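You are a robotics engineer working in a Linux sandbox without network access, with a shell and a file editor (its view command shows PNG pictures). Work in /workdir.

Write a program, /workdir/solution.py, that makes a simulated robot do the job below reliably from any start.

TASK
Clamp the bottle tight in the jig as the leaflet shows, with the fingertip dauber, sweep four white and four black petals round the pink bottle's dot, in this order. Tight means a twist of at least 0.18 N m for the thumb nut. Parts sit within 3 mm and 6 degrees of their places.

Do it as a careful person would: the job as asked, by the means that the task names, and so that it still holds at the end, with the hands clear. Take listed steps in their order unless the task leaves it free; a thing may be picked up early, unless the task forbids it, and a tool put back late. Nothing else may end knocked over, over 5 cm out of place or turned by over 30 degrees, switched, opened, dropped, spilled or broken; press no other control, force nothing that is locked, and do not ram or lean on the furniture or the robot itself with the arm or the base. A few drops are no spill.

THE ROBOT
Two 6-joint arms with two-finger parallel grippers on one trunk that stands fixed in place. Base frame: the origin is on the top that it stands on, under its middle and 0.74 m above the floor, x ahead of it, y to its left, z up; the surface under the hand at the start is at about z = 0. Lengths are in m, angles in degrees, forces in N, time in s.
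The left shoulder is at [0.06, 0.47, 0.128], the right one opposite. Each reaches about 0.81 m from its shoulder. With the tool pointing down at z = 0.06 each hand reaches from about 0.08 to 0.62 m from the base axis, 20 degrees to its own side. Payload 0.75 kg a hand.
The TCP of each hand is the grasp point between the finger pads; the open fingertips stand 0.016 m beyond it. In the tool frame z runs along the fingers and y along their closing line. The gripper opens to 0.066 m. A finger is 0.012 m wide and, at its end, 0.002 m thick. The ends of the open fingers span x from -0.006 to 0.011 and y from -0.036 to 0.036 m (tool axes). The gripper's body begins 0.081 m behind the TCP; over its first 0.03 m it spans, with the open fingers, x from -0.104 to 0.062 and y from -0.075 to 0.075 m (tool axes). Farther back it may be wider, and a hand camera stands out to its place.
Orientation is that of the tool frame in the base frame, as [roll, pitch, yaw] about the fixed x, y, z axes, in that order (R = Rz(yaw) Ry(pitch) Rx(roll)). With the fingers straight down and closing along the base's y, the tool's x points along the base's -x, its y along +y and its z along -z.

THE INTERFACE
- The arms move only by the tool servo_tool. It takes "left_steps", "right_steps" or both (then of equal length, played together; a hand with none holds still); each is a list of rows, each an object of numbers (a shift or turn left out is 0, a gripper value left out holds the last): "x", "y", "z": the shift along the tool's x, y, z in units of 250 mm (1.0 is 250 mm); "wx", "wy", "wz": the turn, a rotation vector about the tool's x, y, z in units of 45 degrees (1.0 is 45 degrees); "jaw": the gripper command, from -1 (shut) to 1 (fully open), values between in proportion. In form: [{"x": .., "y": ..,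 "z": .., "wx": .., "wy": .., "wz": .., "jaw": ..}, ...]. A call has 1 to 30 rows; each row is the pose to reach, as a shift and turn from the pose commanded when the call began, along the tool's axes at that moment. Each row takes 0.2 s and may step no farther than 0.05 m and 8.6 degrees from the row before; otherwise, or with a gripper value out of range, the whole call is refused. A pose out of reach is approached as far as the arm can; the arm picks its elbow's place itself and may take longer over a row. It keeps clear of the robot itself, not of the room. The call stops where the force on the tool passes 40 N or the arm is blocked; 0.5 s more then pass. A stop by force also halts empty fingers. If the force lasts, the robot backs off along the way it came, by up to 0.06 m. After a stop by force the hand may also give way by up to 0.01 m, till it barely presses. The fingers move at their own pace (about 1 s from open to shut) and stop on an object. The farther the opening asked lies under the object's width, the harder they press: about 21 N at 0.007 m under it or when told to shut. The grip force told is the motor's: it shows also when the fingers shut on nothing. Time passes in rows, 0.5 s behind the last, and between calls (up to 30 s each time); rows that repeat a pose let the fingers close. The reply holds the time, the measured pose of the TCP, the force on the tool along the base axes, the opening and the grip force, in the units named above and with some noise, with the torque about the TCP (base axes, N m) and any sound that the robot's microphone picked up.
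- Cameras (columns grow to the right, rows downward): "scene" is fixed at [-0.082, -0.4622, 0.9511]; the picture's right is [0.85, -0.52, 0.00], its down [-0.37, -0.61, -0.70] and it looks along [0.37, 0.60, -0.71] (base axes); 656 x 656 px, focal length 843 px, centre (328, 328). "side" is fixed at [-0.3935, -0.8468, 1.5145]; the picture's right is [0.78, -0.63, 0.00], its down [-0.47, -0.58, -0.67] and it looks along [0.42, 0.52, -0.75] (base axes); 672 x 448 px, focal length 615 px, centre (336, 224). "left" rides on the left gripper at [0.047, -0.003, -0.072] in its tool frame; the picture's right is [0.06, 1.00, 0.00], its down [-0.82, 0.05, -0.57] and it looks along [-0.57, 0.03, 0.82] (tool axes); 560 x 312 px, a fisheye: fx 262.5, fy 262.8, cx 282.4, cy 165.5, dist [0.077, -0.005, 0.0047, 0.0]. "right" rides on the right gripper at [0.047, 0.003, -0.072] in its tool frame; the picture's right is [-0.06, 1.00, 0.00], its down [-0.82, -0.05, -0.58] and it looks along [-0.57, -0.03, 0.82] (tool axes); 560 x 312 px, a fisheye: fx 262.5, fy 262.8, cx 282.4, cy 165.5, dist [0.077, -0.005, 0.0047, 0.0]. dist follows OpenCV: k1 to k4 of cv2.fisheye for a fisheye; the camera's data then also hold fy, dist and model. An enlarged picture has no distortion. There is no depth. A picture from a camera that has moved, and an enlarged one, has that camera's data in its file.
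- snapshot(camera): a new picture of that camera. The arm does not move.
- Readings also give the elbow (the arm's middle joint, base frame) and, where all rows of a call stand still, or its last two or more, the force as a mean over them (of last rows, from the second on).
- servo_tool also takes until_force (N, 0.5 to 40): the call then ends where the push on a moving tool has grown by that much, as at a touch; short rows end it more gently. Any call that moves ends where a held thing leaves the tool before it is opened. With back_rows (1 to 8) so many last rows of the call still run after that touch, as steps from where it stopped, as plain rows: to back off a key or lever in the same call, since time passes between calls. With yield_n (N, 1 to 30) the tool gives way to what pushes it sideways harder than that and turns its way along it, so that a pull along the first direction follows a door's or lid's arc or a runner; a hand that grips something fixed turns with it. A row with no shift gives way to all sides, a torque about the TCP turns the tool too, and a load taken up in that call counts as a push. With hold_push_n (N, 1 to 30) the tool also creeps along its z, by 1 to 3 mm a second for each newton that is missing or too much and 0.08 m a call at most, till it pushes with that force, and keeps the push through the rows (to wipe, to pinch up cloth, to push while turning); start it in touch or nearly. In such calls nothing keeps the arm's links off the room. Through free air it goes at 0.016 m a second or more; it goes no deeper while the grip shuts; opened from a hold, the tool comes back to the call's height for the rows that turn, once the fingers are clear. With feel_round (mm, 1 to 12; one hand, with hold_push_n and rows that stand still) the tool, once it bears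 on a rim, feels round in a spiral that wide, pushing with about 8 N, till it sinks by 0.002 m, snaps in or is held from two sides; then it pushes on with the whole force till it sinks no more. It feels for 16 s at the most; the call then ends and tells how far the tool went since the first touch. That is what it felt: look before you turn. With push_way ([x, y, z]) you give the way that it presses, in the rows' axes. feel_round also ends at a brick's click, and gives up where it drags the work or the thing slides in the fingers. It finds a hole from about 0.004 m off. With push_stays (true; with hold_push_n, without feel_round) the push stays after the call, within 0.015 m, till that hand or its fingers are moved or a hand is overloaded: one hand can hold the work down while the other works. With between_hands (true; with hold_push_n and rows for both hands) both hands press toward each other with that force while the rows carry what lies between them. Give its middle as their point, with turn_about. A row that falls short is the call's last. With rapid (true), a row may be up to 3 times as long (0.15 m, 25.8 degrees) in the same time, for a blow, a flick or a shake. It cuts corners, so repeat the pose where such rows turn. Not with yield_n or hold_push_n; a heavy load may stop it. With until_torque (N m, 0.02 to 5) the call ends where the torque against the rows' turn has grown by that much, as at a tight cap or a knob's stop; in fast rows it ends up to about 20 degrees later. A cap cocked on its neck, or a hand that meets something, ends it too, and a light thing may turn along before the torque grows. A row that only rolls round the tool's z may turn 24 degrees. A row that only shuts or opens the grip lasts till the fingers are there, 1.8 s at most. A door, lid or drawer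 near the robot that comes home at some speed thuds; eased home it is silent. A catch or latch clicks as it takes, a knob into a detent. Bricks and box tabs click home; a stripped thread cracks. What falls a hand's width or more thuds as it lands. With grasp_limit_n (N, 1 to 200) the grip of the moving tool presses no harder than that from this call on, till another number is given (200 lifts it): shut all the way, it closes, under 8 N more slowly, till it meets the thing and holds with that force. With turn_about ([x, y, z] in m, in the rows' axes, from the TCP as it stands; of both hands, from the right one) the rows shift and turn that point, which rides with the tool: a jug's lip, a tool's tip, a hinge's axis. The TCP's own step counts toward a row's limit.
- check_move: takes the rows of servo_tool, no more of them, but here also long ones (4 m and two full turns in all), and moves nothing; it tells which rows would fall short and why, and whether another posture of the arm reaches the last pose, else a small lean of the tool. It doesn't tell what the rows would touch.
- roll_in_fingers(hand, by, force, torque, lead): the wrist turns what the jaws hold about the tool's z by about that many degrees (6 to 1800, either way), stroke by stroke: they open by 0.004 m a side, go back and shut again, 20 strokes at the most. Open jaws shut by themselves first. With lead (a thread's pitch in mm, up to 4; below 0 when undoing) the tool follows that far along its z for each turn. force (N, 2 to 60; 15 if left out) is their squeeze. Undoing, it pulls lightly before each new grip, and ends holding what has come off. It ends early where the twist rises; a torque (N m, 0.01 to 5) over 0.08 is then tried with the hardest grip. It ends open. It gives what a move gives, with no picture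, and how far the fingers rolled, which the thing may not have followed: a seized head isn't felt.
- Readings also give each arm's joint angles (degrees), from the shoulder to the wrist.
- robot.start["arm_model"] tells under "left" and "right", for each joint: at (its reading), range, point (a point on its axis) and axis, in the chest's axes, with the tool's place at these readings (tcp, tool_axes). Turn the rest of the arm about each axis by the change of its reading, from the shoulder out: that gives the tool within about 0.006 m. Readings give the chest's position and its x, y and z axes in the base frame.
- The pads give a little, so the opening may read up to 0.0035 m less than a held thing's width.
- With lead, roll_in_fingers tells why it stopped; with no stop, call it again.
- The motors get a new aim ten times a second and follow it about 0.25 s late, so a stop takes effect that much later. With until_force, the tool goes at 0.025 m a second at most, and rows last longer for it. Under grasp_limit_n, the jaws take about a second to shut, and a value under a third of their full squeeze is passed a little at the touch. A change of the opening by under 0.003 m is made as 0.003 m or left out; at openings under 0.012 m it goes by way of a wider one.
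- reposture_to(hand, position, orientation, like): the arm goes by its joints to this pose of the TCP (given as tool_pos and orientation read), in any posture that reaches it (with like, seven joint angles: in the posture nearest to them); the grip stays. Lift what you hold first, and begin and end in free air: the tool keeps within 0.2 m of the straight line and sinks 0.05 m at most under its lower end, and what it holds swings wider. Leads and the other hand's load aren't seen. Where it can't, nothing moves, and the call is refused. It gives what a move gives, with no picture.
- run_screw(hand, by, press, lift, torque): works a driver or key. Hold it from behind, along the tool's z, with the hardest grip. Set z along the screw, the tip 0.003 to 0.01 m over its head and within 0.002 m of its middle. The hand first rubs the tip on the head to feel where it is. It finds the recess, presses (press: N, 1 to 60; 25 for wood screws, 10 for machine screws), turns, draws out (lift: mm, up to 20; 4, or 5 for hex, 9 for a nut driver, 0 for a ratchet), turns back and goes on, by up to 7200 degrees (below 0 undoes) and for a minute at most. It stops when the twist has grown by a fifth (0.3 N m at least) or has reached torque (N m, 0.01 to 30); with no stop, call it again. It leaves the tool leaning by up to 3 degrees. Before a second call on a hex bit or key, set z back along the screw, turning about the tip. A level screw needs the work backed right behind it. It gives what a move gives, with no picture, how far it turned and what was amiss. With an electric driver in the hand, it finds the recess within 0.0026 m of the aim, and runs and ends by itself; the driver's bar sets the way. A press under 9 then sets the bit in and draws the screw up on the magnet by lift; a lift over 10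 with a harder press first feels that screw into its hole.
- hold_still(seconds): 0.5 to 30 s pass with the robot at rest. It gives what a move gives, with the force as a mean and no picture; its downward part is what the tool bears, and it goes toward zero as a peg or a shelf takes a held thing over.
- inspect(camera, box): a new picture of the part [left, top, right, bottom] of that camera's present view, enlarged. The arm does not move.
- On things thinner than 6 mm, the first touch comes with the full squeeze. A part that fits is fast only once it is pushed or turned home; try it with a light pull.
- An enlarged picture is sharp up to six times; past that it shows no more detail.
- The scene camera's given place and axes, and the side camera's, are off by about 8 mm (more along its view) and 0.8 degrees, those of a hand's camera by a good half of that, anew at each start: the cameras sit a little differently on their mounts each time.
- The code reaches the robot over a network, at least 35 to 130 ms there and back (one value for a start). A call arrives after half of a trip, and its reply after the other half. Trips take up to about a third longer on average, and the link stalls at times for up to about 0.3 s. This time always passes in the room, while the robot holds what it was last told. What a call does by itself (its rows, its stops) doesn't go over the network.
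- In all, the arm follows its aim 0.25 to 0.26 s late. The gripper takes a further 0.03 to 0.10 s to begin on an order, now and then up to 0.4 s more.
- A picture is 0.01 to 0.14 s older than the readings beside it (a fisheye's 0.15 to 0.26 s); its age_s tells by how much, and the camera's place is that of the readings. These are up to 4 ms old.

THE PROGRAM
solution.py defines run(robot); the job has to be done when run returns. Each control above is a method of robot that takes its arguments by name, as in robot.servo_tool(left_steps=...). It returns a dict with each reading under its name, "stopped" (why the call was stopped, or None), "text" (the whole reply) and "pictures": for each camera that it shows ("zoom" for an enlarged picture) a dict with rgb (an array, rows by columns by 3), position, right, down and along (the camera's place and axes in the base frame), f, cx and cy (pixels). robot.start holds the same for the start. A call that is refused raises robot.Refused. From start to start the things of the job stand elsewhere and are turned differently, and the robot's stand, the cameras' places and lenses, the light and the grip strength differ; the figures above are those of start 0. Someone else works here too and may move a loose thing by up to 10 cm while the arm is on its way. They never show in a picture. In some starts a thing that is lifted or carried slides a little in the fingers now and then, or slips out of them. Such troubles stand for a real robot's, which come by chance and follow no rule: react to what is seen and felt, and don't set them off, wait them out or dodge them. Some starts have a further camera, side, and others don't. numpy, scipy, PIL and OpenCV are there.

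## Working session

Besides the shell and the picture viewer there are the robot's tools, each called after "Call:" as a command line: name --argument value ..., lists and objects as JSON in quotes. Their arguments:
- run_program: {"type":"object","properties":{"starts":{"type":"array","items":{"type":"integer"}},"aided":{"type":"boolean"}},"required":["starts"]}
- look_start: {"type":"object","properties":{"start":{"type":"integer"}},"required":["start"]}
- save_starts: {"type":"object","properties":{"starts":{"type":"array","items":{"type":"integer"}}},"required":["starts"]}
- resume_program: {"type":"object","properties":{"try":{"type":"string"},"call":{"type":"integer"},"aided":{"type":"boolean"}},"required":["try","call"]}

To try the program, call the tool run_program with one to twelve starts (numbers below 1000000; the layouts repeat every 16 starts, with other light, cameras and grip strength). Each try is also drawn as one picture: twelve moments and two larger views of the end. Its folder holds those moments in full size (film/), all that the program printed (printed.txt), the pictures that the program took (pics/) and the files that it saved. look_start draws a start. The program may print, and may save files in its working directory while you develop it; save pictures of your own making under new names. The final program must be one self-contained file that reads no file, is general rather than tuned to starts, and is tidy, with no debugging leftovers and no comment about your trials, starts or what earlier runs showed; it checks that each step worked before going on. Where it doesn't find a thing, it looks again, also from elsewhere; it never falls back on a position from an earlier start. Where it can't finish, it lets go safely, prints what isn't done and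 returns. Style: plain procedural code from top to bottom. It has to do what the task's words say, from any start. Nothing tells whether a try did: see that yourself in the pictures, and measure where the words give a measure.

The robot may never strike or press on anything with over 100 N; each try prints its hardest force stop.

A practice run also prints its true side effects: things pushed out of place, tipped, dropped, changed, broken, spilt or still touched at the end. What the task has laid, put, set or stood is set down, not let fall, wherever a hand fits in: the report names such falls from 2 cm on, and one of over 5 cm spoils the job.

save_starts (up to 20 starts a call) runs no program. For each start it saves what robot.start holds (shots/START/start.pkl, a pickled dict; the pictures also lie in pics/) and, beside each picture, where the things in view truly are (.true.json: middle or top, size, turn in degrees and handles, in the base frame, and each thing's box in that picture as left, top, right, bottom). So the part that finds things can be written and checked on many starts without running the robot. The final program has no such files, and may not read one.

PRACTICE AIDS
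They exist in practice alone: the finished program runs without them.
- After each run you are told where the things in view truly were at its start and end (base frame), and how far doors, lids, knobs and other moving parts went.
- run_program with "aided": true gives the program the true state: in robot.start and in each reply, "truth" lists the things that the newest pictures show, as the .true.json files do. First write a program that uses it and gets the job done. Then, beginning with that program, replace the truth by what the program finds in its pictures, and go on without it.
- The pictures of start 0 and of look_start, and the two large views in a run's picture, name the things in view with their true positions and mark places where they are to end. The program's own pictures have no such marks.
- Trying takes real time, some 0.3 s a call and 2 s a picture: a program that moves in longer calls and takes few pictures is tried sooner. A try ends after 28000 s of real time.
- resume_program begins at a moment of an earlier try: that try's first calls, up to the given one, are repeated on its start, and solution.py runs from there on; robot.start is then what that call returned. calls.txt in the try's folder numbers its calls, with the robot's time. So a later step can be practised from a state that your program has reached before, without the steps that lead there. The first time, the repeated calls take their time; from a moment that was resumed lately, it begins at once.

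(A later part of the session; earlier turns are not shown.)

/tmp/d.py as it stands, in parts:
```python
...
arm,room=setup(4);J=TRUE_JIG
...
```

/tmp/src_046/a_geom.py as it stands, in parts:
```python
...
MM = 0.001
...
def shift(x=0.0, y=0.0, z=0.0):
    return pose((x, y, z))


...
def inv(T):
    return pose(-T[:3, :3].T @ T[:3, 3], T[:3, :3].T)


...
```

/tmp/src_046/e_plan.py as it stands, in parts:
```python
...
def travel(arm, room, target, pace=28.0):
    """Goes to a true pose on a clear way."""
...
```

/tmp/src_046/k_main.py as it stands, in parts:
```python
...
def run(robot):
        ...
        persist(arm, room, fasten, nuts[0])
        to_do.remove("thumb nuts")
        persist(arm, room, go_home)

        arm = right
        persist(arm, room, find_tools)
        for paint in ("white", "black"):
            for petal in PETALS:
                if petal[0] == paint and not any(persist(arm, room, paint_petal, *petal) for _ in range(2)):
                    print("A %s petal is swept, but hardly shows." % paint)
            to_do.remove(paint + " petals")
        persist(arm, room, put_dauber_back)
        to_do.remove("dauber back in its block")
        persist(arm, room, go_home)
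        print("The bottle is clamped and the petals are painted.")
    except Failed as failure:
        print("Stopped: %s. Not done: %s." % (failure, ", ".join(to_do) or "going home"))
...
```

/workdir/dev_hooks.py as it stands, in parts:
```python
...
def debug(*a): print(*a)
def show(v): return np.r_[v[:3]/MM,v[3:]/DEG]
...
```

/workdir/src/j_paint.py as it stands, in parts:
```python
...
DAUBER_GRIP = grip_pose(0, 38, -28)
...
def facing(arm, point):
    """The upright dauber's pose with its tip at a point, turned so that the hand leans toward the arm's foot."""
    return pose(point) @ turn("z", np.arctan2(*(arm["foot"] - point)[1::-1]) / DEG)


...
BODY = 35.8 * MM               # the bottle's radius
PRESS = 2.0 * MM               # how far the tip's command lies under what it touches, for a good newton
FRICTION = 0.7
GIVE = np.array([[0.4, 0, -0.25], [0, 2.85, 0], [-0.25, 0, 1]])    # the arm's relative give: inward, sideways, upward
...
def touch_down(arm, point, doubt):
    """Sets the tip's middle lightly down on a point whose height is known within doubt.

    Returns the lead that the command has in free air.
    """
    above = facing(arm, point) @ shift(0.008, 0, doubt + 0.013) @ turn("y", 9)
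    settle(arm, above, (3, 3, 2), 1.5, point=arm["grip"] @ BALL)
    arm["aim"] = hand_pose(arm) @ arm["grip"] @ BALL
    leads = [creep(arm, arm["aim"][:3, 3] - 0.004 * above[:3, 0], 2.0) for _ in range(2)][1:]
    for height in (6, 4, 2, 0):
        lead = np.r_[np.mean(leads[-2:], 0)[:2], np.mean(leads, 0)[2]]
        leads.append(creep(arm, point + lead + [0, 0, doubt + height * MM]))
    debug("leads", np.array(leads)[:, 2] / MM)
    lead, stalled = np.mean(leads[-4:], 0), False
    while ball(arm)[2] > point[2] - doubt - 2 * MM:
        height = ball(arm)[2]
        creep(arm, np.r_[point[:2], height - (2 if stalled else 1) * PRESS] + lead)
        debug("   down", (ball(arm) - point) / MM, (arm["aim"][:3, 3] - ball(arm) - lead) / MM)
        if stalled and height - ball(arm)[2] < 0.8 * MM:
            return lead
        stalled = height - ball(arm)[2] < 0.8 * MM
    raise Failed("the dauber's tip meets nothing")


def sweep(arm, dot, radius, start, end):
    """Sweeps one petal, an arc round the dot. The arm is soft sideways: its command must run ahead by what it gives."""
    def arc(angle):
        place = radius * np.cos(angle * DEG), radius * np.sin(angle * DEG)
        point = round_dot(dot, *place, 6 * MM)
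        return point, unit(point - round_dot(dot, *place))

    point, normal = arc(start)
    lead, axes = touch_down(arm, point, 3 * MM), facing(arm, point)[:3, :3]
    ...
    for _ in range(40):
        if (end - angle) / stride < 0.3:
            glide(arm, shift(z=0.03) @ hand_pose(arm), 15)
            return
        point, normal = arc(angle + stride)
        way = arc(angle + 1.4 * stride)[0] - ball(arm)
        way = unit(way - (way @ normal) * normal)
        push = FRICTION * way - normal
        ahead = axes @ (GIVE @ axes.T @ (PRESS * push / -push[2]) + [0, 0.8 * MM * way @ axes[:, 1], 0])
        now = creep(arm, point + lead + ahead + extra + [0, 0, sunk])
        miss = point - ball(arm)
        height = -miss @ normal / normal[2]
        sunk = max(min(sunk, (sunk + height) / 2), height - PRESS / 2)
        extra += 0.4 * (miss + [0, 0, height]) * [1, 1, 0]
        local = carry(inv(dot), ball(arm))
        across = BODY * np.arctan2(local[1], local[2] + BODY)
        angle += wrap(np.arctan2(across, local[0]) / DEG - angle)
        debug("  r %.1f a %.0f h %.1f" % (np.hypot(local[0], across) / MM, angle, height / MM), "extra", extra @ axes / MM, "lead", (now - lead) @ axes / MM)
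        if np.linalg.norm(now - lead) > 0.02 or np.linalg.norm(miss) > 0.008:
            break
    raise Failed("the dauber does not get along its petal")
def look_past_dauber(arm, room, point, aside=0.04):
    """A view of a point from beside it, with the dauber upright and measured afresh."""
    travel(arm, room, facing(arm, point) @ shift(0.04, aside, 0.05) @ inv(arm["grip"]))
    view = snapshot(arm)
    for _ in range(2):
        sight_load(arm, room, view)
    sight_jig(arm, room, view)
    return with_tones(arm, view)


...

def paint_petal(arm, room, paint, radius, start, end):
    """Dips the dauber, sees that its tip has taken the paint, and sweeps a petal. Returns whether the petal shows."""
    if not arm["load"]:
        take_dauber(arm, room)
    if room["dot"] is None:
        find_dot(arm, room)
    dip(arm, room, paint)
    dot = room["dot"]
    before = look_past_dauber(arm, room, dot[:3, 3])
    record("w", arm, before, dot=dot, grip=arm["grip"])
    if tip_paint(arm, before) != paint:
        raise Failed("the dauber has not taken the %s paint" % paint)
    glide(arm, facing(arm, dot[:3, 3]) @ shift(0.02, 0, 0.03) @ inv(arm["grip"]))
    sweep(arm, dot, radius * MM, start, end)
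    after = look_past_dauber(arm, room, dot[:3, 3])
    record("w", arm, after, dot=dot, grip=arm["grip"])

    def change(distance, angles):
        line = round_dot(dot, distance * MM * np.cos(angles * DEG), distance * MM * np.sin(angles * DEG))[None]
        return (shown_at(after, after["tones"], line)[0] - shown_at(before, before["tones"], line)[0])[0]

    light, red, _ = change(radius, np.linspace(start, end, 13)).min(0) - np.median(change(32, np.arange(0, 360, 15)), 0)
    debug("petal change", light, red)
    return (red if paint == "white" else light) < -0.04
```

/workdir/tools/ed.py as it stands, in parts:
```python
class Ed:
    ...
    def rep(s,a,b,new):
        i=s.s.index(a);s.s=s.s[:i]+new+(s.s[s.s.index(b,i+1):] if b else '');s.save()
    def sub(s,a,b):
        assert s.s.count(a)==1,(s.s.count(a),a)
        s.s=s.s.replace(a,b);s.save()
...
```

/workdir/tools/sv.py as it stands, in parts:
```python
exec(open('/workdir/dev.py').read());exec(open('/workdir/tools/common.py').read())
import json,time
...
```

View /tmp/m.png

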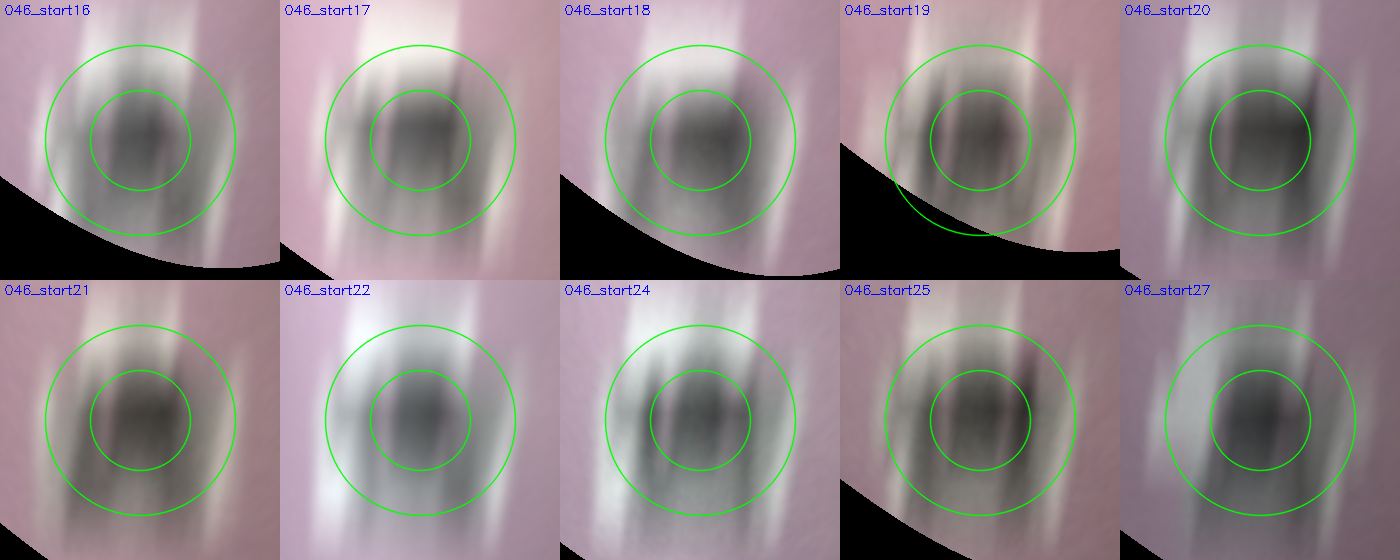

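```bash
cd /workdir; cat > /tmp/e1.py <<'E'
import sys;sys.path.insert(0,'/workdir/tools')
from ed import Ed
e=Ed('j_paint.py')
e.sub('''PRESS = 2.0 * MM               # how far the tip's command lies under what it touches, for a good newton
''','''TOUCH = 2.0 * MM               # how far the tip's command lies under what it touches, for a good newton
''')
e.sub("height - (2 if stalled else 1) * PRESS]","height - (2 if stalled else 1) * TOUCH]")
e.sub("def sweep(arm, dot, radius, start, end):","def sweep(arm, dot, radius, start, end, press):")
e.sub("(PRESS * push / -push[2])","(press * push / -push[2])")
e.sub("height - PRESS / 2)","height - TOUCH / 2)")
e.sub('''"""A view of a point from beside it, with the dauber upright and measured afresh."""
    travel(arm, room, facing(arm, point) @ shift(0.04, aside, 0.05) @ inv(arm["grip"]))''','''"""A view of a point from beside it, in which the dauber is measured afresh."""
    travel(arm, room, facing(arm, point) @ shift(0.04, aside, 0.05) @ DAUBER_GRIP)''')
e.sub("def paint_petal(arm, room, paint, radius, start, end):","def paint_petal(arm, room, paint, radius, start, end, press):")
e.sub("Returns whether the petal shows.","Returns whether both its halves show.")
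e.sub("sweep(arm, dot, radius * MM, start, end)","sweep(arm, dot, radius * MM, start, end, press * TOUCH)")
e.rep("    light, red, _ = change(radius",None,'''    on_petal = change(radius, start + (end - start) * np.array([2, 3, 5, 6]) / 8)
    light, red, _ = (on_petal - np.median(change(32, np.arange(0, 360, 15)), 0)).T
    debug("petal change", light, red)
    return (red if paint == "white" else light).reshape(2, 2).min(1).max() < -0.06
''')
e=Ed('k_main.py')
e.sub("paint_petal, *petal) for _ in range(2)):","paint_petal, *petal, press) for press in (1.25, 1.6)):")
E
python3 /tmp/e1.py; grep -n "PRESS" src/*.py; grep -h "Trouble" runs/0{2,3,4}*/log.txt runs/0{0,1,2,3}*/printed.txt 2>/dev/null | sort | uniq -c | sort -rn | head -50; grep -l "left the tool\|leaves\|slipped\|lost" runs/*/log.txt runs/*/printed.txt 2>/dev/null | head -40
```

```text
     21 Trouble: a move of the left arm was refused: the rows must be a list of 1 to 30 entries
     14 Trouble: the bottle does not lie midway between the end stops
     13 Trouble: the end stop has slipped in the fingers
     11 Trouble: a black petal does not show on the bottle
     10 Trouble: the saddle is not where it was
     10 Trouble: a pose is out of the right arm's reach
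      9 Trouble: the neck rest is not found
      7 Trouble: the thumb nut does not sit right
      7 Trouble: the neck rest has slipped in the fingers
      7 Trouble: the left arm finds no clear way
      6 Trouble: the left arm stopped in row 1 (left hand): the force on the tool passed its limit at 40 N (the readings are from after the stop)
      6 Trouble: the dauber's block is not where it was
      5 Trouble: the dauber is not seen in its block
      5 Trouble: the dauber does not get along its petal
      4 Trouble: there is no room to take the thumb nut
      4 Trouble: the thumb nut is not where it was
      4 Trouble: the left arm stopped in row 4 (left hand): the force on the tool passed its limit at 45 N (the readings are from after the stop)
      4 Trouble: the clamp bar is not where it was
      4 Trouble: the clamp bar does not sit right
      3 Trouble: the left arm stopped in row 6 (left hand): the held thing left the tool
      3 Trouble: the left arm stopped in row 1 (left hand): the force on the tool passed its limit at 46 N (the readings are from after the stop)
      3 Trouble: the end stop does not sit right
      3 Trouble: the dauber has not taken the white paint
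      3 Trouble: the bottle is not where it was
      2 Trouble: the right arm stopped in row 1 (right hand): the force on the tool passed its limit at 40 N (the readings are from after the stop)
      2 Trouble: the neck rest does not go into its place
      2 Trouble: the left arm stopped in row 1 (left hand): the force on the tool passed its limit at 45 N (the readings are from after the stop)
      2 Trouble: the left arm stopped in row 1 (left hand): the force on the tool passed its limit at 44 N (the readings are from after the stop)
      2 Trouble: the left arm stopped in row 1 (left hand): the force on the tool passed its limit at 42 N (the readings are from after the stop)
      2 Trouble: the end stop does not go into its place
      2 Trouble: the dauber's tip meets nothing
      2 Trouble: the dauber does not go into its block
      2 Trouble: the clamp bar does not go into its place
      1 Trouble: the thumb nut is not seen in its place
      1 Trouble: the saddle does not sit right
      1 Trouble: the saddle does not go into its place
      1 Trouble: the neck rest is not where it was
      1 Trouble: the left arm stopped in row 7 (left hand): the held thing left the tool
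      1 Trouble: the left arm stopped in row 5 (left hand): the held thing left the tool
      1 Trouble: the left arm stopped in row 4 (left hand): the force on the tool passed its limit at 53 N (the readings are from after the stop)
      1 Trouble: the left arm stopped in row 4 (left hand): the force on the tool passed its limit at 46 N (the readings are from after the stop)
      1 Trouble: the left arm stopped in row 4 (left hand): the force on the tool passed its limit at 44 N (the readings are from after the stop)
      1 Trouble: the left arm stopped in row 4 (left hand): the force on the tool passed its limit at 42 N (the readings are from after the stop)
      1 Trouble: the left arm stopped in row 3 (left hand): the force on the tool passed its limit at 50 N (the readings are from after the stop)
      1 Trouble: the left arm stopped in row 2 (left hand): the force on the tool passed its limit at 40 N (the readings are from after the stop)
      1 Trouble: the left arm stopped in row 10 (left hand): the held thing left the tool
      1 Trouble: the left arm stopped in row 1 (left hand): the held thing left the tool
      1 Trouble: the left arm stopped in row 1 (left hand): the force on the tool passed its limit at 59 N (the readings are from after the stop)
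      1 Trouble: the left arm stopped in row 1 (left hand): the force on the tool passed its limit at 50 N (the readings are from after the stop)
      1 Trouble: the left arm stopped in row 1 (left hand): the force on the tool passed its limit at 48 N (the readings are from after the stop)
runs/036_start5/log.txt
runs/036_start7/log.txt
runs/036_start8/log.txt
runs/041_start1/log.txt
runs/041_start10/log.txt
runs/041_start3/log.txt
runs/041_start7/log.txt
runs/041_start9/log.txt
runs/042_start14/log.txt
runs/046_start23/log.txt
runs/046_start26/log.txt
runs/014_start0/printed.txt
```

```bash
cd /workdir; cat tools/falls.py; for s in 23 26; do echo == $s; grep -n "=====\|Trouble\|Stopped" runs/046_start$s/log.txt | head -40; done; for s in 0 1 2 3 4 5 6 9; do echo "== $s"; grep "T left\|T end.*dauber" runs/047_start$s/log.txt | grep -v "jig\|palette\|paint\|block\|card\|stud" | cut -c1-120; done
```

```text
import sys,pickle,glob;sys.path.insert(0,'/workdir')
import solution as S
from solution import *
def load(s,run='047',fans=(10,20)):
    d='/workdir/runs/%s_start%d/'%(run,s)
    st=pickle.load(open(d+'state_07.pkl','rb'));room,arm=st['room'],st['left']
    kinds={(k['name'],len(k['skin'])):k for k in(SADDLE,STOP,REST,BOTTLE,BAR,NUT,HOLDER,HANDLE,DAUBER)}
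    R=[r for r in pickle.load(open(d+'records.pkl','rb')) if r['name']=='survey' and r['side']=='left'][fans[0]:fans[1]]
    views=[]
    for r in R:
        a=dict(arm,mount=r['mount'],opening=r['opening'],angles=r['angles'],read=r['read'],errors=r['errors'],load=None)
        correct(a,r['tool'])
        views.append(with_tones(a,prepare(r['view'])))
    try: T=pickle.load(open(d+'truth_left.pkl','rb'))
    except Exception: T=[]
    room['parts']=[]
    return arm,room,views,T
def against(room,part,T):
    F=TRUE_JIG@inv(room['jig']['pose']);P=F@part['pose'];sk=part['kind']['skin'];c=carry(P,(sk.min(0)+sk.max(0))/2)
    own=[t for t in T if NAMES.get(t['name']) is part['kind']]
    tilt=np.degrees(np.arccos(P[2,2].clip(-1,1)))
    if not own: return 'at %s tilt %.0f'%(c*1000,tilt)
    t=min(own,key=lambda t:np.linalg.norm(c-t['centre']))
    return 'off %s tilt %.0f/%s'%(np.round((c-t['centre'])*1000),tilt,t['tilt'])
== 23
2:===== 1 calibrate_on_jig attempt 0 call 1 t 0.0
12:===== 2 look_round  attempt 0 call 26 t 60.8
18:===== 3 go_home attempt 0 call 36 t 77.2
19:===== 4 calibrate_on_jig attempt 0 call 37 t 82.3
29:===== 5 look_round  attempt 0 call 64 t 147.7
40:===== 6 find_loose    attempt 0 call 84 t 176.9
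50:===== 7 fit_part saddle (0, -105, 6.0) 12 attempt 0 call 84 t 176.9
65:Trouble: the left arm stopped in row 6 (left hand): the held thing left the tool
91:===== 8 fit_part saddle (0, -105, 6.0) 12 attempt 1 call 119 t 256.3
113:Trouble: the saddle is not where it was
135:===== 9 fit_part saddle (0, -105, 6.0) 12 attempt 2 call 152 t 337.5
142:Trouble: the saddle is not where it was
164:===== 10 fit_part saddle (0, -105, 6.0) 12 attempt 3 call 179 t 397.1
171:Trouble: the saddle is not where it was
193:===== 11 fit_part saddle (0, -105, 6.0) 12 attempt 4 call 205 t 457.6
200:Trouble: the saddle is not where it was
222:===== 12 fit_part saddle (0, -105, 6.0) 12 attempt 5 call 231 t 516.6
229:Trouble: the saddle is not where it was
230:Stopped: the saddle is not where it was. Not done: saddles, end stops, neck rest, bottle, clamp bar, thumb nuts, white petals, black petals, dauber back in its block.
231:===== END call 238 t 551.9
== 26
2:===== 1 calibrate_on_jig attempt 0 call 1 t 0.0
12:===== 2 look_round  attempt 0 call 25 t 60.0
18:===== 3 go_home attempt 0 call 36 t 80.6
19:===== 4 calibrate_on_jig attempt 0 call 37 t 85.7
29:===== 5 look_round  attempt 0 call 64 t 152.6
40:===== 6 find_loose    attempt 0 call 84 t 181.8
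56:===== 7 fit_part saddle (0, -105, 6.0) 12 attempt 0 call 84 t 181.8
89:===== 8 fit_part saddle (0, -15, 6.0) 12 attempt 0 call 121 t 256.5
104:Trouble: the left arm stopped in row 7 (left hand): the held thing left the tool
128:===== 9 fit_part saddle (0, -15, 6.0) 12 attempt 1 call 157 t 311.6
144:Trouble: the saddle is not where it was
168:===== 10 fit_part saddle (0, -15, 6.0) 12 attempt 2 call 193 t 383.5
179:Trouble: the saddle is not where it was
203:===== 11 fit_part saddle (0, -15, 6.0) 12 attempt 3 call 227 t 451.0
214:Trouble: the saddle is not where it was
241:===== 12 fit_part saddle (0, -15, 6.0) 12 attempt 4 call 256 t 512.5
247:Trouble: the saddle is not where it was
275:===== 13 fit_part saddle (0, -15, 6.0) 12 attempt 5 call 284 t 583.4
281:Trouble: the saddle is not where it was
282:Stopped: the saddle is not where it was. Not done: saddles, end stops, neck rest, bottle, clamp bar, thumb nuts, white petals, black petals, dauber back in its block.
284:===== END call 293 t 627.2
== 0
   T left bottle saddle [0.511, 0.208, 0.006] 1.0 90 [0.0, 0.012]
   T left end stop [0.374, 0.446, 0.018] 0.0 106 [0.0, 0.037]
   T left bottle saddle [0.286, 0.398, 0.023] 161.0 0 [0.0, 0.046]
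   T left end stop [0.43, 0.386, 0.043] -89.0 0 [0.004, 0.082]
   T left neck rest [0.181, 0.305, 0.037] -147.0 0 [0.0, 0.074]
   T left clamp bar [0.197, 0.471, 0.007] 156.0 0 [0.0, 0.014]
   T left pink bottle [0.508, 0.121, 0.036] -178.0 90 [-0.009, 0.082]
   T left thumb nut [0.351, 0.252, 0.011] -70.0 47 [-0.008, 0.03]
   T left thumb nut [0.467, 0.579, 0.009] -4.0 0 [0.0, 0.017]
   T left fingertip dauber [0.432, -0.125, 0.05] -90.0 2 [0.004, 0.096]
   T end fingertip dauber [0.451, -0.222, 0.015] 128.0 90 [0.004, 0.026]
== 1
   T left bottle saddle [0.354, 0.314, 0.023] 68.0 0 [0.0, 0.046]
   T left end stop [0.537, 0.541, 0.006] 88.0 90 [0.0, 0.012]
   T left bottle saddle [0.281, 0.468, 0.006] -34.0 90 [0.0, 0.012]
   T left end stop [0.461, 0.436, 0.02] 110.0 90 [0.014, 0.026]
   T left neck rest [0.441, 0.564, 0.037] -63.0 0 [0.0, 0.074]
   T left clamp bar [0.124, 0.36, 0.007] 104.0 0 [0.0, 0.014]
   T left pink bottle [0.494, 0.11, 0.036] 174.0 89 [-0.011, 0.084]
   T left thumb nut [0.347, 0.238, 0.013] -14.0 90 [-0.005, 0.031]
   T left thumb nut [0.36, 0.519, 0.009] 120.0 180 [0.0, 0.017]
   T left fingertip dauber [0.432, -0.125, 0.05] -90.0 2 [0.004, 0.096]
   T end fingertip dauber [0.428, -0.127, 0.05] -77.0 6 [0.003, 0.097]
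== 2
   T left bottle saddle [0.277, 0.467, 0.023] 136.0 0 [0.0, 0.046]
   T left end stop [0.43, 0.485, 0.043] -90.0 0 [0.004, 0.082]
   T left bottle saddle [0.355, 0.152, 0.006] 177.0 90 [0.0, 0.012]
   T left end stop [0.493, 0.42, 0.017] 0.0 104 [0.0, 0.034]
   T left neck rest [0.192, 0.377, 0.037] 79.0 0 [0.0, 0.074]
   T left clamp bar [0.377, 0.551, 0.007] -27.0 0 [0.0, 0.014]
   T left pink bottle [0.49, 0.114, 0.036] -180.0 89 [-0.014, 0.087]
   T left thumb nut [0.331, 0.372, 0.009] 97.0 0 [0.0, 0.017]
   T left thumb nut [0.278, 0.531, 0.013] -92.0 90 [-0.005, 0.031]
   T left fingertip dauber [0.432, -0.125, 0.05] -90.0 2 [0.004, 0.096]
   T end fingertip dauber [0.429, -0.128, 0.05] -92.0 8 [0.003, 0.097]
== 3
== 4
== 5
   T left bottle saddle [0.1, 0.267, 0.023] 16.0 0 [0.0, 0.046]
   T left end stop [0.43, 0.484, 0.043] -90.0 0 [0.004, 0.082]
   T left bottle saddle [0.434, 0.566, 0.023] -126.0 0 [0.0, 0.046]
   T left end stop [0.434, 0.385, 0.047] -92.0 13 [0.004, 0.091]
   T left neck rest [0.264, 0.354, 0.037] 56.0 0 [0.0, 0.074]
   T left clamp bar [0.224, 0.477, 0.007] -101.0 0 [0.0, 0.014]
   T left pink bottle [0.428, 0.1, 0.04] 0.0 89 [-0.004, 0.085]
   T left thumb nut [0.409, 0.276, 0.009] -21.0 0 [0.0, 0.017]
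   T left thumb nut [0.234, 0.58, 0.009] -96.0 0 [0.0, 0.017]
   T left fingertip dauber [0.432, -0.125, 0.05] -90.0 2 [0.004, 0.096]
   T end fingertip dauber [0.429, -0.128, 0.05] -118.0 7 [0.003, 0.097]
== 6
   T left bottle saddle [0.411, 0.604, 0.006] -88.0 90 [0.0, 0.012]
   T left end stop [0.433, 0.532, 0.016] 90.0 100 [0.0, 0.031]
   T left bottle saddle [0.272, 0.402, 0.006] 164.0 90 [0.0, 0.012]
   T left end stop [0.488, 0.386, 0.038] -88.0 112 [0.0, 0.075]
   T left neck rest [0.216, 0.476, 0.037] -46.0 0 [0.0, 0.074]
   T left clamp bar [0.322, 0.565, 0.007] -81.0 0 [0.0, 0.014]
   T left pink bottle [0.423, 0.102, 0.041] 9.0 91 [-0.001, 0.083]
   T left thumb nut [0.285, 0.5, 0.009] 157.0 0 [0.0, 0.017]
   T left thumb nut [0.097, 0.277, 0.011] 68.0 47 [-0.008, 0.03]
   T left fingertip dauber [0.432, -0.125, 0.05] -90.0 2 [0.004, 0.096]
   T end fingertip dauber [0.428, -0.123, 0.05] -90.0 6 [0.003, 0.097]
== 9
   T left bottle saddle [0.394, 0.288, 0.006] 71.0 90 [0.0, 0.012]
   T left end stop [0.428, 0.448, 0.02] 175.0 90 [0.014, 0.026]
   T left bottle saddle [0.431, 0.319, 0.02] 89.0 90 [0.014, 0.026]
   T left end stop [0.429, 0.385, 0.043] -89.0 0 [0.004, 0.082]
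   T left neck rest [0.308, 0.405, 0.037] 38.0 0 [0.0, 0.074]
   T left clamp bar [0.331, 0.585, 0.007] 88.0 0 [0.0, 0.014]
   T left pink bottle [0.431, 0.101, 0.04] 0.0 90 [-0.01, 0.09]
   T left thumb nut [0.094, 0.267, 0.009] 150.0 180 [0.0, 0.017]
   T left thumb nut [0.274, 0.47, 0.009] -65.0 0 [0.0, 0.017]
   T left fingertip dauber [0.432, -0.125, 0.05] -90.0 2 [0.004, 0.096]
   T end fingertip dauber [0.433, -0.126, 0.05] -99.0 8 [0.003, 0.097]
```

```bash
cd /workdir; grep -B16 "held thing left" runs/0*/log.txt | grep "=====\|left the\|grasp\|closed" | cut -c1-170; grep -c "held thing left" runs/0*/calls.txt | grep -v ":0"; sed -n 50,66p runs/046_start23/log.txt; sed -n 89,105p runs/046_start26/log.txt; sed -n 95,106p runs/046_start23/calls.txt | cut -c1-200
```

```text
runs/036_start5/log.txt-===== 14 fit_bottle attempt 1 call 384 t 696.0
runs/036_start5/log.txt:Trouble: the left arm stopped in row 1 (left hand): the held thing left the tool
runs/036_start7/log.txt-===== 11 fit_part neck rest (0, 90, 18.0) 105 attempt 0 call 241 t 472.6
runs/036_start7/log.txt-grasp [-153.47  236.68   43.54] [25.33  0.    0.    0.   22.  ]
runs/036_start7/log.txt-closed 22.9 23.5
runs/036_start7/log.txt:Trouble: the left arm stopped in row 6 (left hand): the held thing left the tool
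runs/036_start8/log.txt:Trouble: the left arm stopped in row 10 (left hand): the held thing left the tool
runs/041_start1/log.txt:Trouble: the left arm stopped in row 5 (left hand): the held thing left the tool
runs/042_start14/log.txt-===== 11 fit_part neck rest (0, 90, 18.0) 105 attempt 0 call 283 t 425.7
runs/042_start14/log.txt-grasp [  54.46  329.55 -152.99] 2.4 0 (1, 0, 0)
runs/042_start14/log.txt-closed 19.0 33.5
runs/042_start14/log.txt:Trouble: the left arm stopped in row 6 (left hand): the held thing left the tool
runs/046_start23/log.txt-===== 7 fit_part saddle (0, -105, 6.0) 12 attempt 0 call 84 t 176.9
runs/046_start23/log.txt-grasp [ 44.92 331.59 147.95] 1.0 0 (0, 0, 0)
runs/046_start23/log.txt-grasp [-56.54 407.97  96.47] 1.6 180 (0, 0, 0)
runs/046_start23/log.txt-closed 10.8 27.8
runs/046_start23/log.txt:Trouble: the left arm stopped in row 6 (left hand): the held thing left the tool
runs/046_start26/log.txt-===== 8 fit_part saddle (0, -15, 6.0) 12 attempt 0 call 121 t 256.5
runs/046_start26/log.txt-grasp [-128.55  222.81   88.18] 6.6 0 (0, 30, 0)
runs/046_start26/log.txt-closed 10.8 32.2
runs/046_start26/log.txt:Trouble: the left arm stopped in row 7 (left hand): the held thing left the tool
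===== 7 fit_part saddle (0, -105, 6.0) 12 attempt 0 call 84 t 176.9
grasp [ 44.92 331.59 147.95] 1.0 0 (0, 0, 0)
grasp [-56.54 407.97  96.47] 1.6 180 (0, 0, 0)
saddle match 0.96 of 219 [-0.04  0.39 -0.88  0.01 -0.11 -0.08]
   [k001]
saddle match 0.98 of 218 [-0.57  0.26 -0.14  0.04 -0.21 -0.05]
   [k002]
settled [-0.42 -0.15 -0.31 -0.03 -0.17 -0.19]
closed 10.8 27.8
load match 0.97 of 189 [-0.   -0.22 -0.38 -0.23 -0.55 -0.33]
   [k003]
load match 0.99 of 189 [-0.05 -0.03 -0.29 -0.01 -0.43 -0.03]
   [k004]
fetched 0.6939060740180326 [ 0.01 -0.   -1.  ] [-20.04   0.08  39.79]
way with 1 vias; gaps [20. 20. 20.]
Trouble: the left arm stopped in row 6 (left hand): the held thing left the tool
jig match 1.00 of 206 [-0.08  0.17 -0.16 -0.04  0.09 -0.01]
===== 8 fit_part saddle (0, -15, 6.0) 12 attempt 0 call 121 t 256.5
grasp [-128.55  222.81   88.18] 6.6 0 (0, 30, 0)
way with 1 vias; gaps [20. 20. 20.]
saddle match 0.96 of 167 [ 0.55 -0.46  0.19 -0.05  0.03 -0.27]
   [k012]
saddle match 0.95 of 167 [-0.25 -0.39 -0.09 -0.21 -0.06 -0.04]
   [k013]
settled [ 0.42  0.34 -0.96 -0.05  0.37 -0.14]
closed 10.8 32.2
load match 0.99 of 140 [ 0.53  0.11 -1.29  0.21  0.88  0.18]
   [k014]
load match 0.99 of 140 [-0.02  0.1   0.02 -0.32 -0.   -0.16]
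   [k015]
fetched 0.4089600799553193 [ 0.49  0.   -0.87] [-29.3   -0.23  25.17]
way with 1 vias; gaps [19.87 20.   20.  ]
Trouble: the left arm stopped in row 7 (left hand): the held thing left the tool
jig match 0.98 of 193 [-0.85  0.11 -0.11  0.14 -0.16 -0.01]
95 221.2 s snapshot
96 224.5 s servo_tool
97 226.1 s hold_still
98 227.7 s servo_tool
99 229.4 s servo_tool
100 233.5 s servo_tool
101 233.6 s snapshot
102 235.5 s servo_tool
103 235.6 s snapshot
104 237.5 s servo_tool
105 237.6 s snapshot
106 239.5 s servo_tool
```

```bash
cd /workdir; for r in 036_start5 036_start7 036_start8 041_start1 042_start14; do echo == $r; grep "=====\|Trouble\|Stopped" runs/$r/log.txt | grep -B4 -A3 "held thing left" | cut -c1-150; done; sed -n 66,113p runs/046_start23/log.txt | grep -v "jig match\|\[k0"
```

```text
== 036_start5
===== 12 fit_part neck rest (0, 90, 18.0) 105 attempt 0 call 301 t 570.9
===== 13 fit_bottle attempt 0 call 338 t 633.0
Trouble: the left arm stopped in row 4 (left hand): the force on the tool passed its limit at 45 N (the readings are from after the stop)
===== 14 fit_bottle attempt 1 call 384 t 696.0
Trouble: the left arm stopped in row 1 (left hand): the held thing left the tool
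===== 15 fit_bottle attempt 2 call 433 t 777.3
Trouble: the bottle is not where it was
===== 16 fit_bottle attempt 3 call 460 t 837.5
== 036_start7
===== 8 fit_part saddle (0, -15, 6.0) 12 attempt 0 call 129 t 265.1
===== 9 fit_part end stop (0, -154, 6.0) 12 attempt 0 call 163 t 332.5
===== 10 fit_part end stop (0, 154, 6.0) 12 attempt 0 call 204 t 404.6
===== 11 fit_part neck rest (0, 90, 18.0) 105 attempt 0 call 241 t 472.6
Trouble: the left arm stopped in row 6 (left hand): the held thing left the tool
===== 12 fit_part neck rest (0, 90, 18.0) 105 attempt 1 call 300 t 577.2
Trouble: the neck rest is not found
===== 13 fit_part neck rest (0, 90, 18.0) 105 attempt 2 call 342 t 677.1
== 036_start8
===== 10 fit_part end stop (0, 154, 6.0) 12 attempt 0 call 201 t 410.9
Trouble: the end stop does not go into its place
===== 11 fit_part end stop (0, 154, 6.0) 12 attempt 1 call 284 t 551.4
===== 12 fit_part neck rest (0, 90, 18.0) 105 attempt 0 call 308 t 582.3
Trouble: the left arm stopped in row 10 (left hand): the held thing left the tool
===== 13 fit_part neck rest (0, 90, 18.0) 105 attempt 1 call 388 t 717.5
Trouble: the neck rest is not found
===== 14 fit_part neck rest (0, 90, 18.0) 105 attempt 2 call 430 t 817.4
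== 041_start1
===== 14 fit_part clamp bar (0, 90, 92) 31 attempt 0 call 602 t 849.2
===== 15 fit_part thumb nut (-36, 90, 113) 10 attempt 0 call 674 t 956.1
===== 16 fasten  attempt 0 call 724 t 1024.0
===== 17 fit_part thumb nut (36, 90, 113) 10 attempt 0 call 824 t 1164.7
Trouble: the left arm stopped in row 5 (left hand): the held thing left the tool
===== 18 fit_part thumb nut (36, 90, 113) 10 attempt 1 call 929 t 1297.0
Trouble: the thumb nut is not seen in its place
===== 19 fit_part thumb nut (36, 90, 113) 10 attempt 2 call 978 t 1366.0
== 042_start14
===== 8 fit_part saddle (0, -15, 6.0) 12 attempt 0 call 141 t 253.7
===== 9 fit_part end stop (0, -154, 6.0) 12 attempt 0 call 200 t 322.0
===== 10 fit_part end stop (0, 154, 6.0) 12 attempt 0 call 238 t 375.4
===== 11 fit_part neck rest (0, 90, 18.0) 105 attempt 0 call 283 t 425.7
Trouble: the left arm stopped in row 6 (left hand): the held thing left the tool
===== 12 fit_part neck rest (0, 90, 18.0) 105 attempt 1 call 320 t 477.2
===== 13 fit_bottle attempt 0 call 415 t 576.8
===== 14 fit_part clamp bar (0, 90, 92) 31 attempt 0 call 482 t 688.4
    bottle [154.38  -7.43  40.   -90.09] peak 0.88 colour 0.76 views 3
    end stop [ 155.21  276.78    4.   -179.16] peak 0.72 colour 0.82 views 4
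    end stop [ 156.86  377.1     4.   -179.32] peak 0.69 colour 0.86 views 4
    saddle [ 54.38 327.15  -0.   151.38] peak 0.79 colour 0.82 views 0
    saddle [-56.85 407.96  -0.    96.45] peak 0.74 colour 0.70 views 2
    neck rest [-153.3   237.55   -0.     43.71] peak 0.74 colour 0.81 views 2
    clamp bar [226.59 424.76  -0.   -87.99] peak 0.87 colour 0.74 views 4
    thumb nut [-108.13   71.43   -0.   -135.14] peak 0.72 colour 0.54 views 2
    thumb nut [ -55.38  246.54   -0.   -167.57] peak 0.69 colour 0.55 views 5
    thumb nut [ -8.02 518.8   -0.   -49.33] peak 0.37 colour 0.31 views 0
    thumb nut [ 329.39  528.19   -0.   -141.87] peak 0.30 colour 0.27 views 0
    thumb nut [-148.62 -290.85    0.     52.2 ] peak 0.27 colour 0.32 views 0
    thumb nut [ 102.82 -236.92   -0.    -38.99] peak 0.27 colour 0.52 views 0
    thumb nut [-120.1  -268.92    0.    170.59] peak 0.27 colour 0.17 views 0
    thumb nut [ 20.87 518.41  -0.   -51.51] peak 0.24 colour 0.19 views 0
===== 8 fit_part saddle (0, -105, 6.0) 12 attempt 1 call 119 t 256.3
      located 0.61 of 170
      located 0.62 of 177
saddle match 0.62 of 177 [ 4.07 -1.   -6.55 -1.94  0.09  0.19]
      located 0.63 of 183
      located 0.62 of 176
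saddle match 0.63 of 183 [ 4.79 -0.25 -3.81 -0.83 -0.49  0.64]
      located 0.78 of 175
      located 0.67 of 190
saddle match 0.78 of 175 [14.36 -0.17 -2.97 -0.66  3.03  0.53]
grasp [ -14.36 -104.83 -179.4 ] 1.8 180 (0, 0, 0)
grasp [-56.85 407.96  96.45] 13.7 180 (0, 0, 0)
saddle match 0.64 of 167 [17.41 -0.74 -1.1   0.11  0.16 -0.19]
saddle match 0.63 of 168 [17.59 -0.74 -0.92  0.1  -0.02 -0.21]
Trouble: the saddle is not where it was
```

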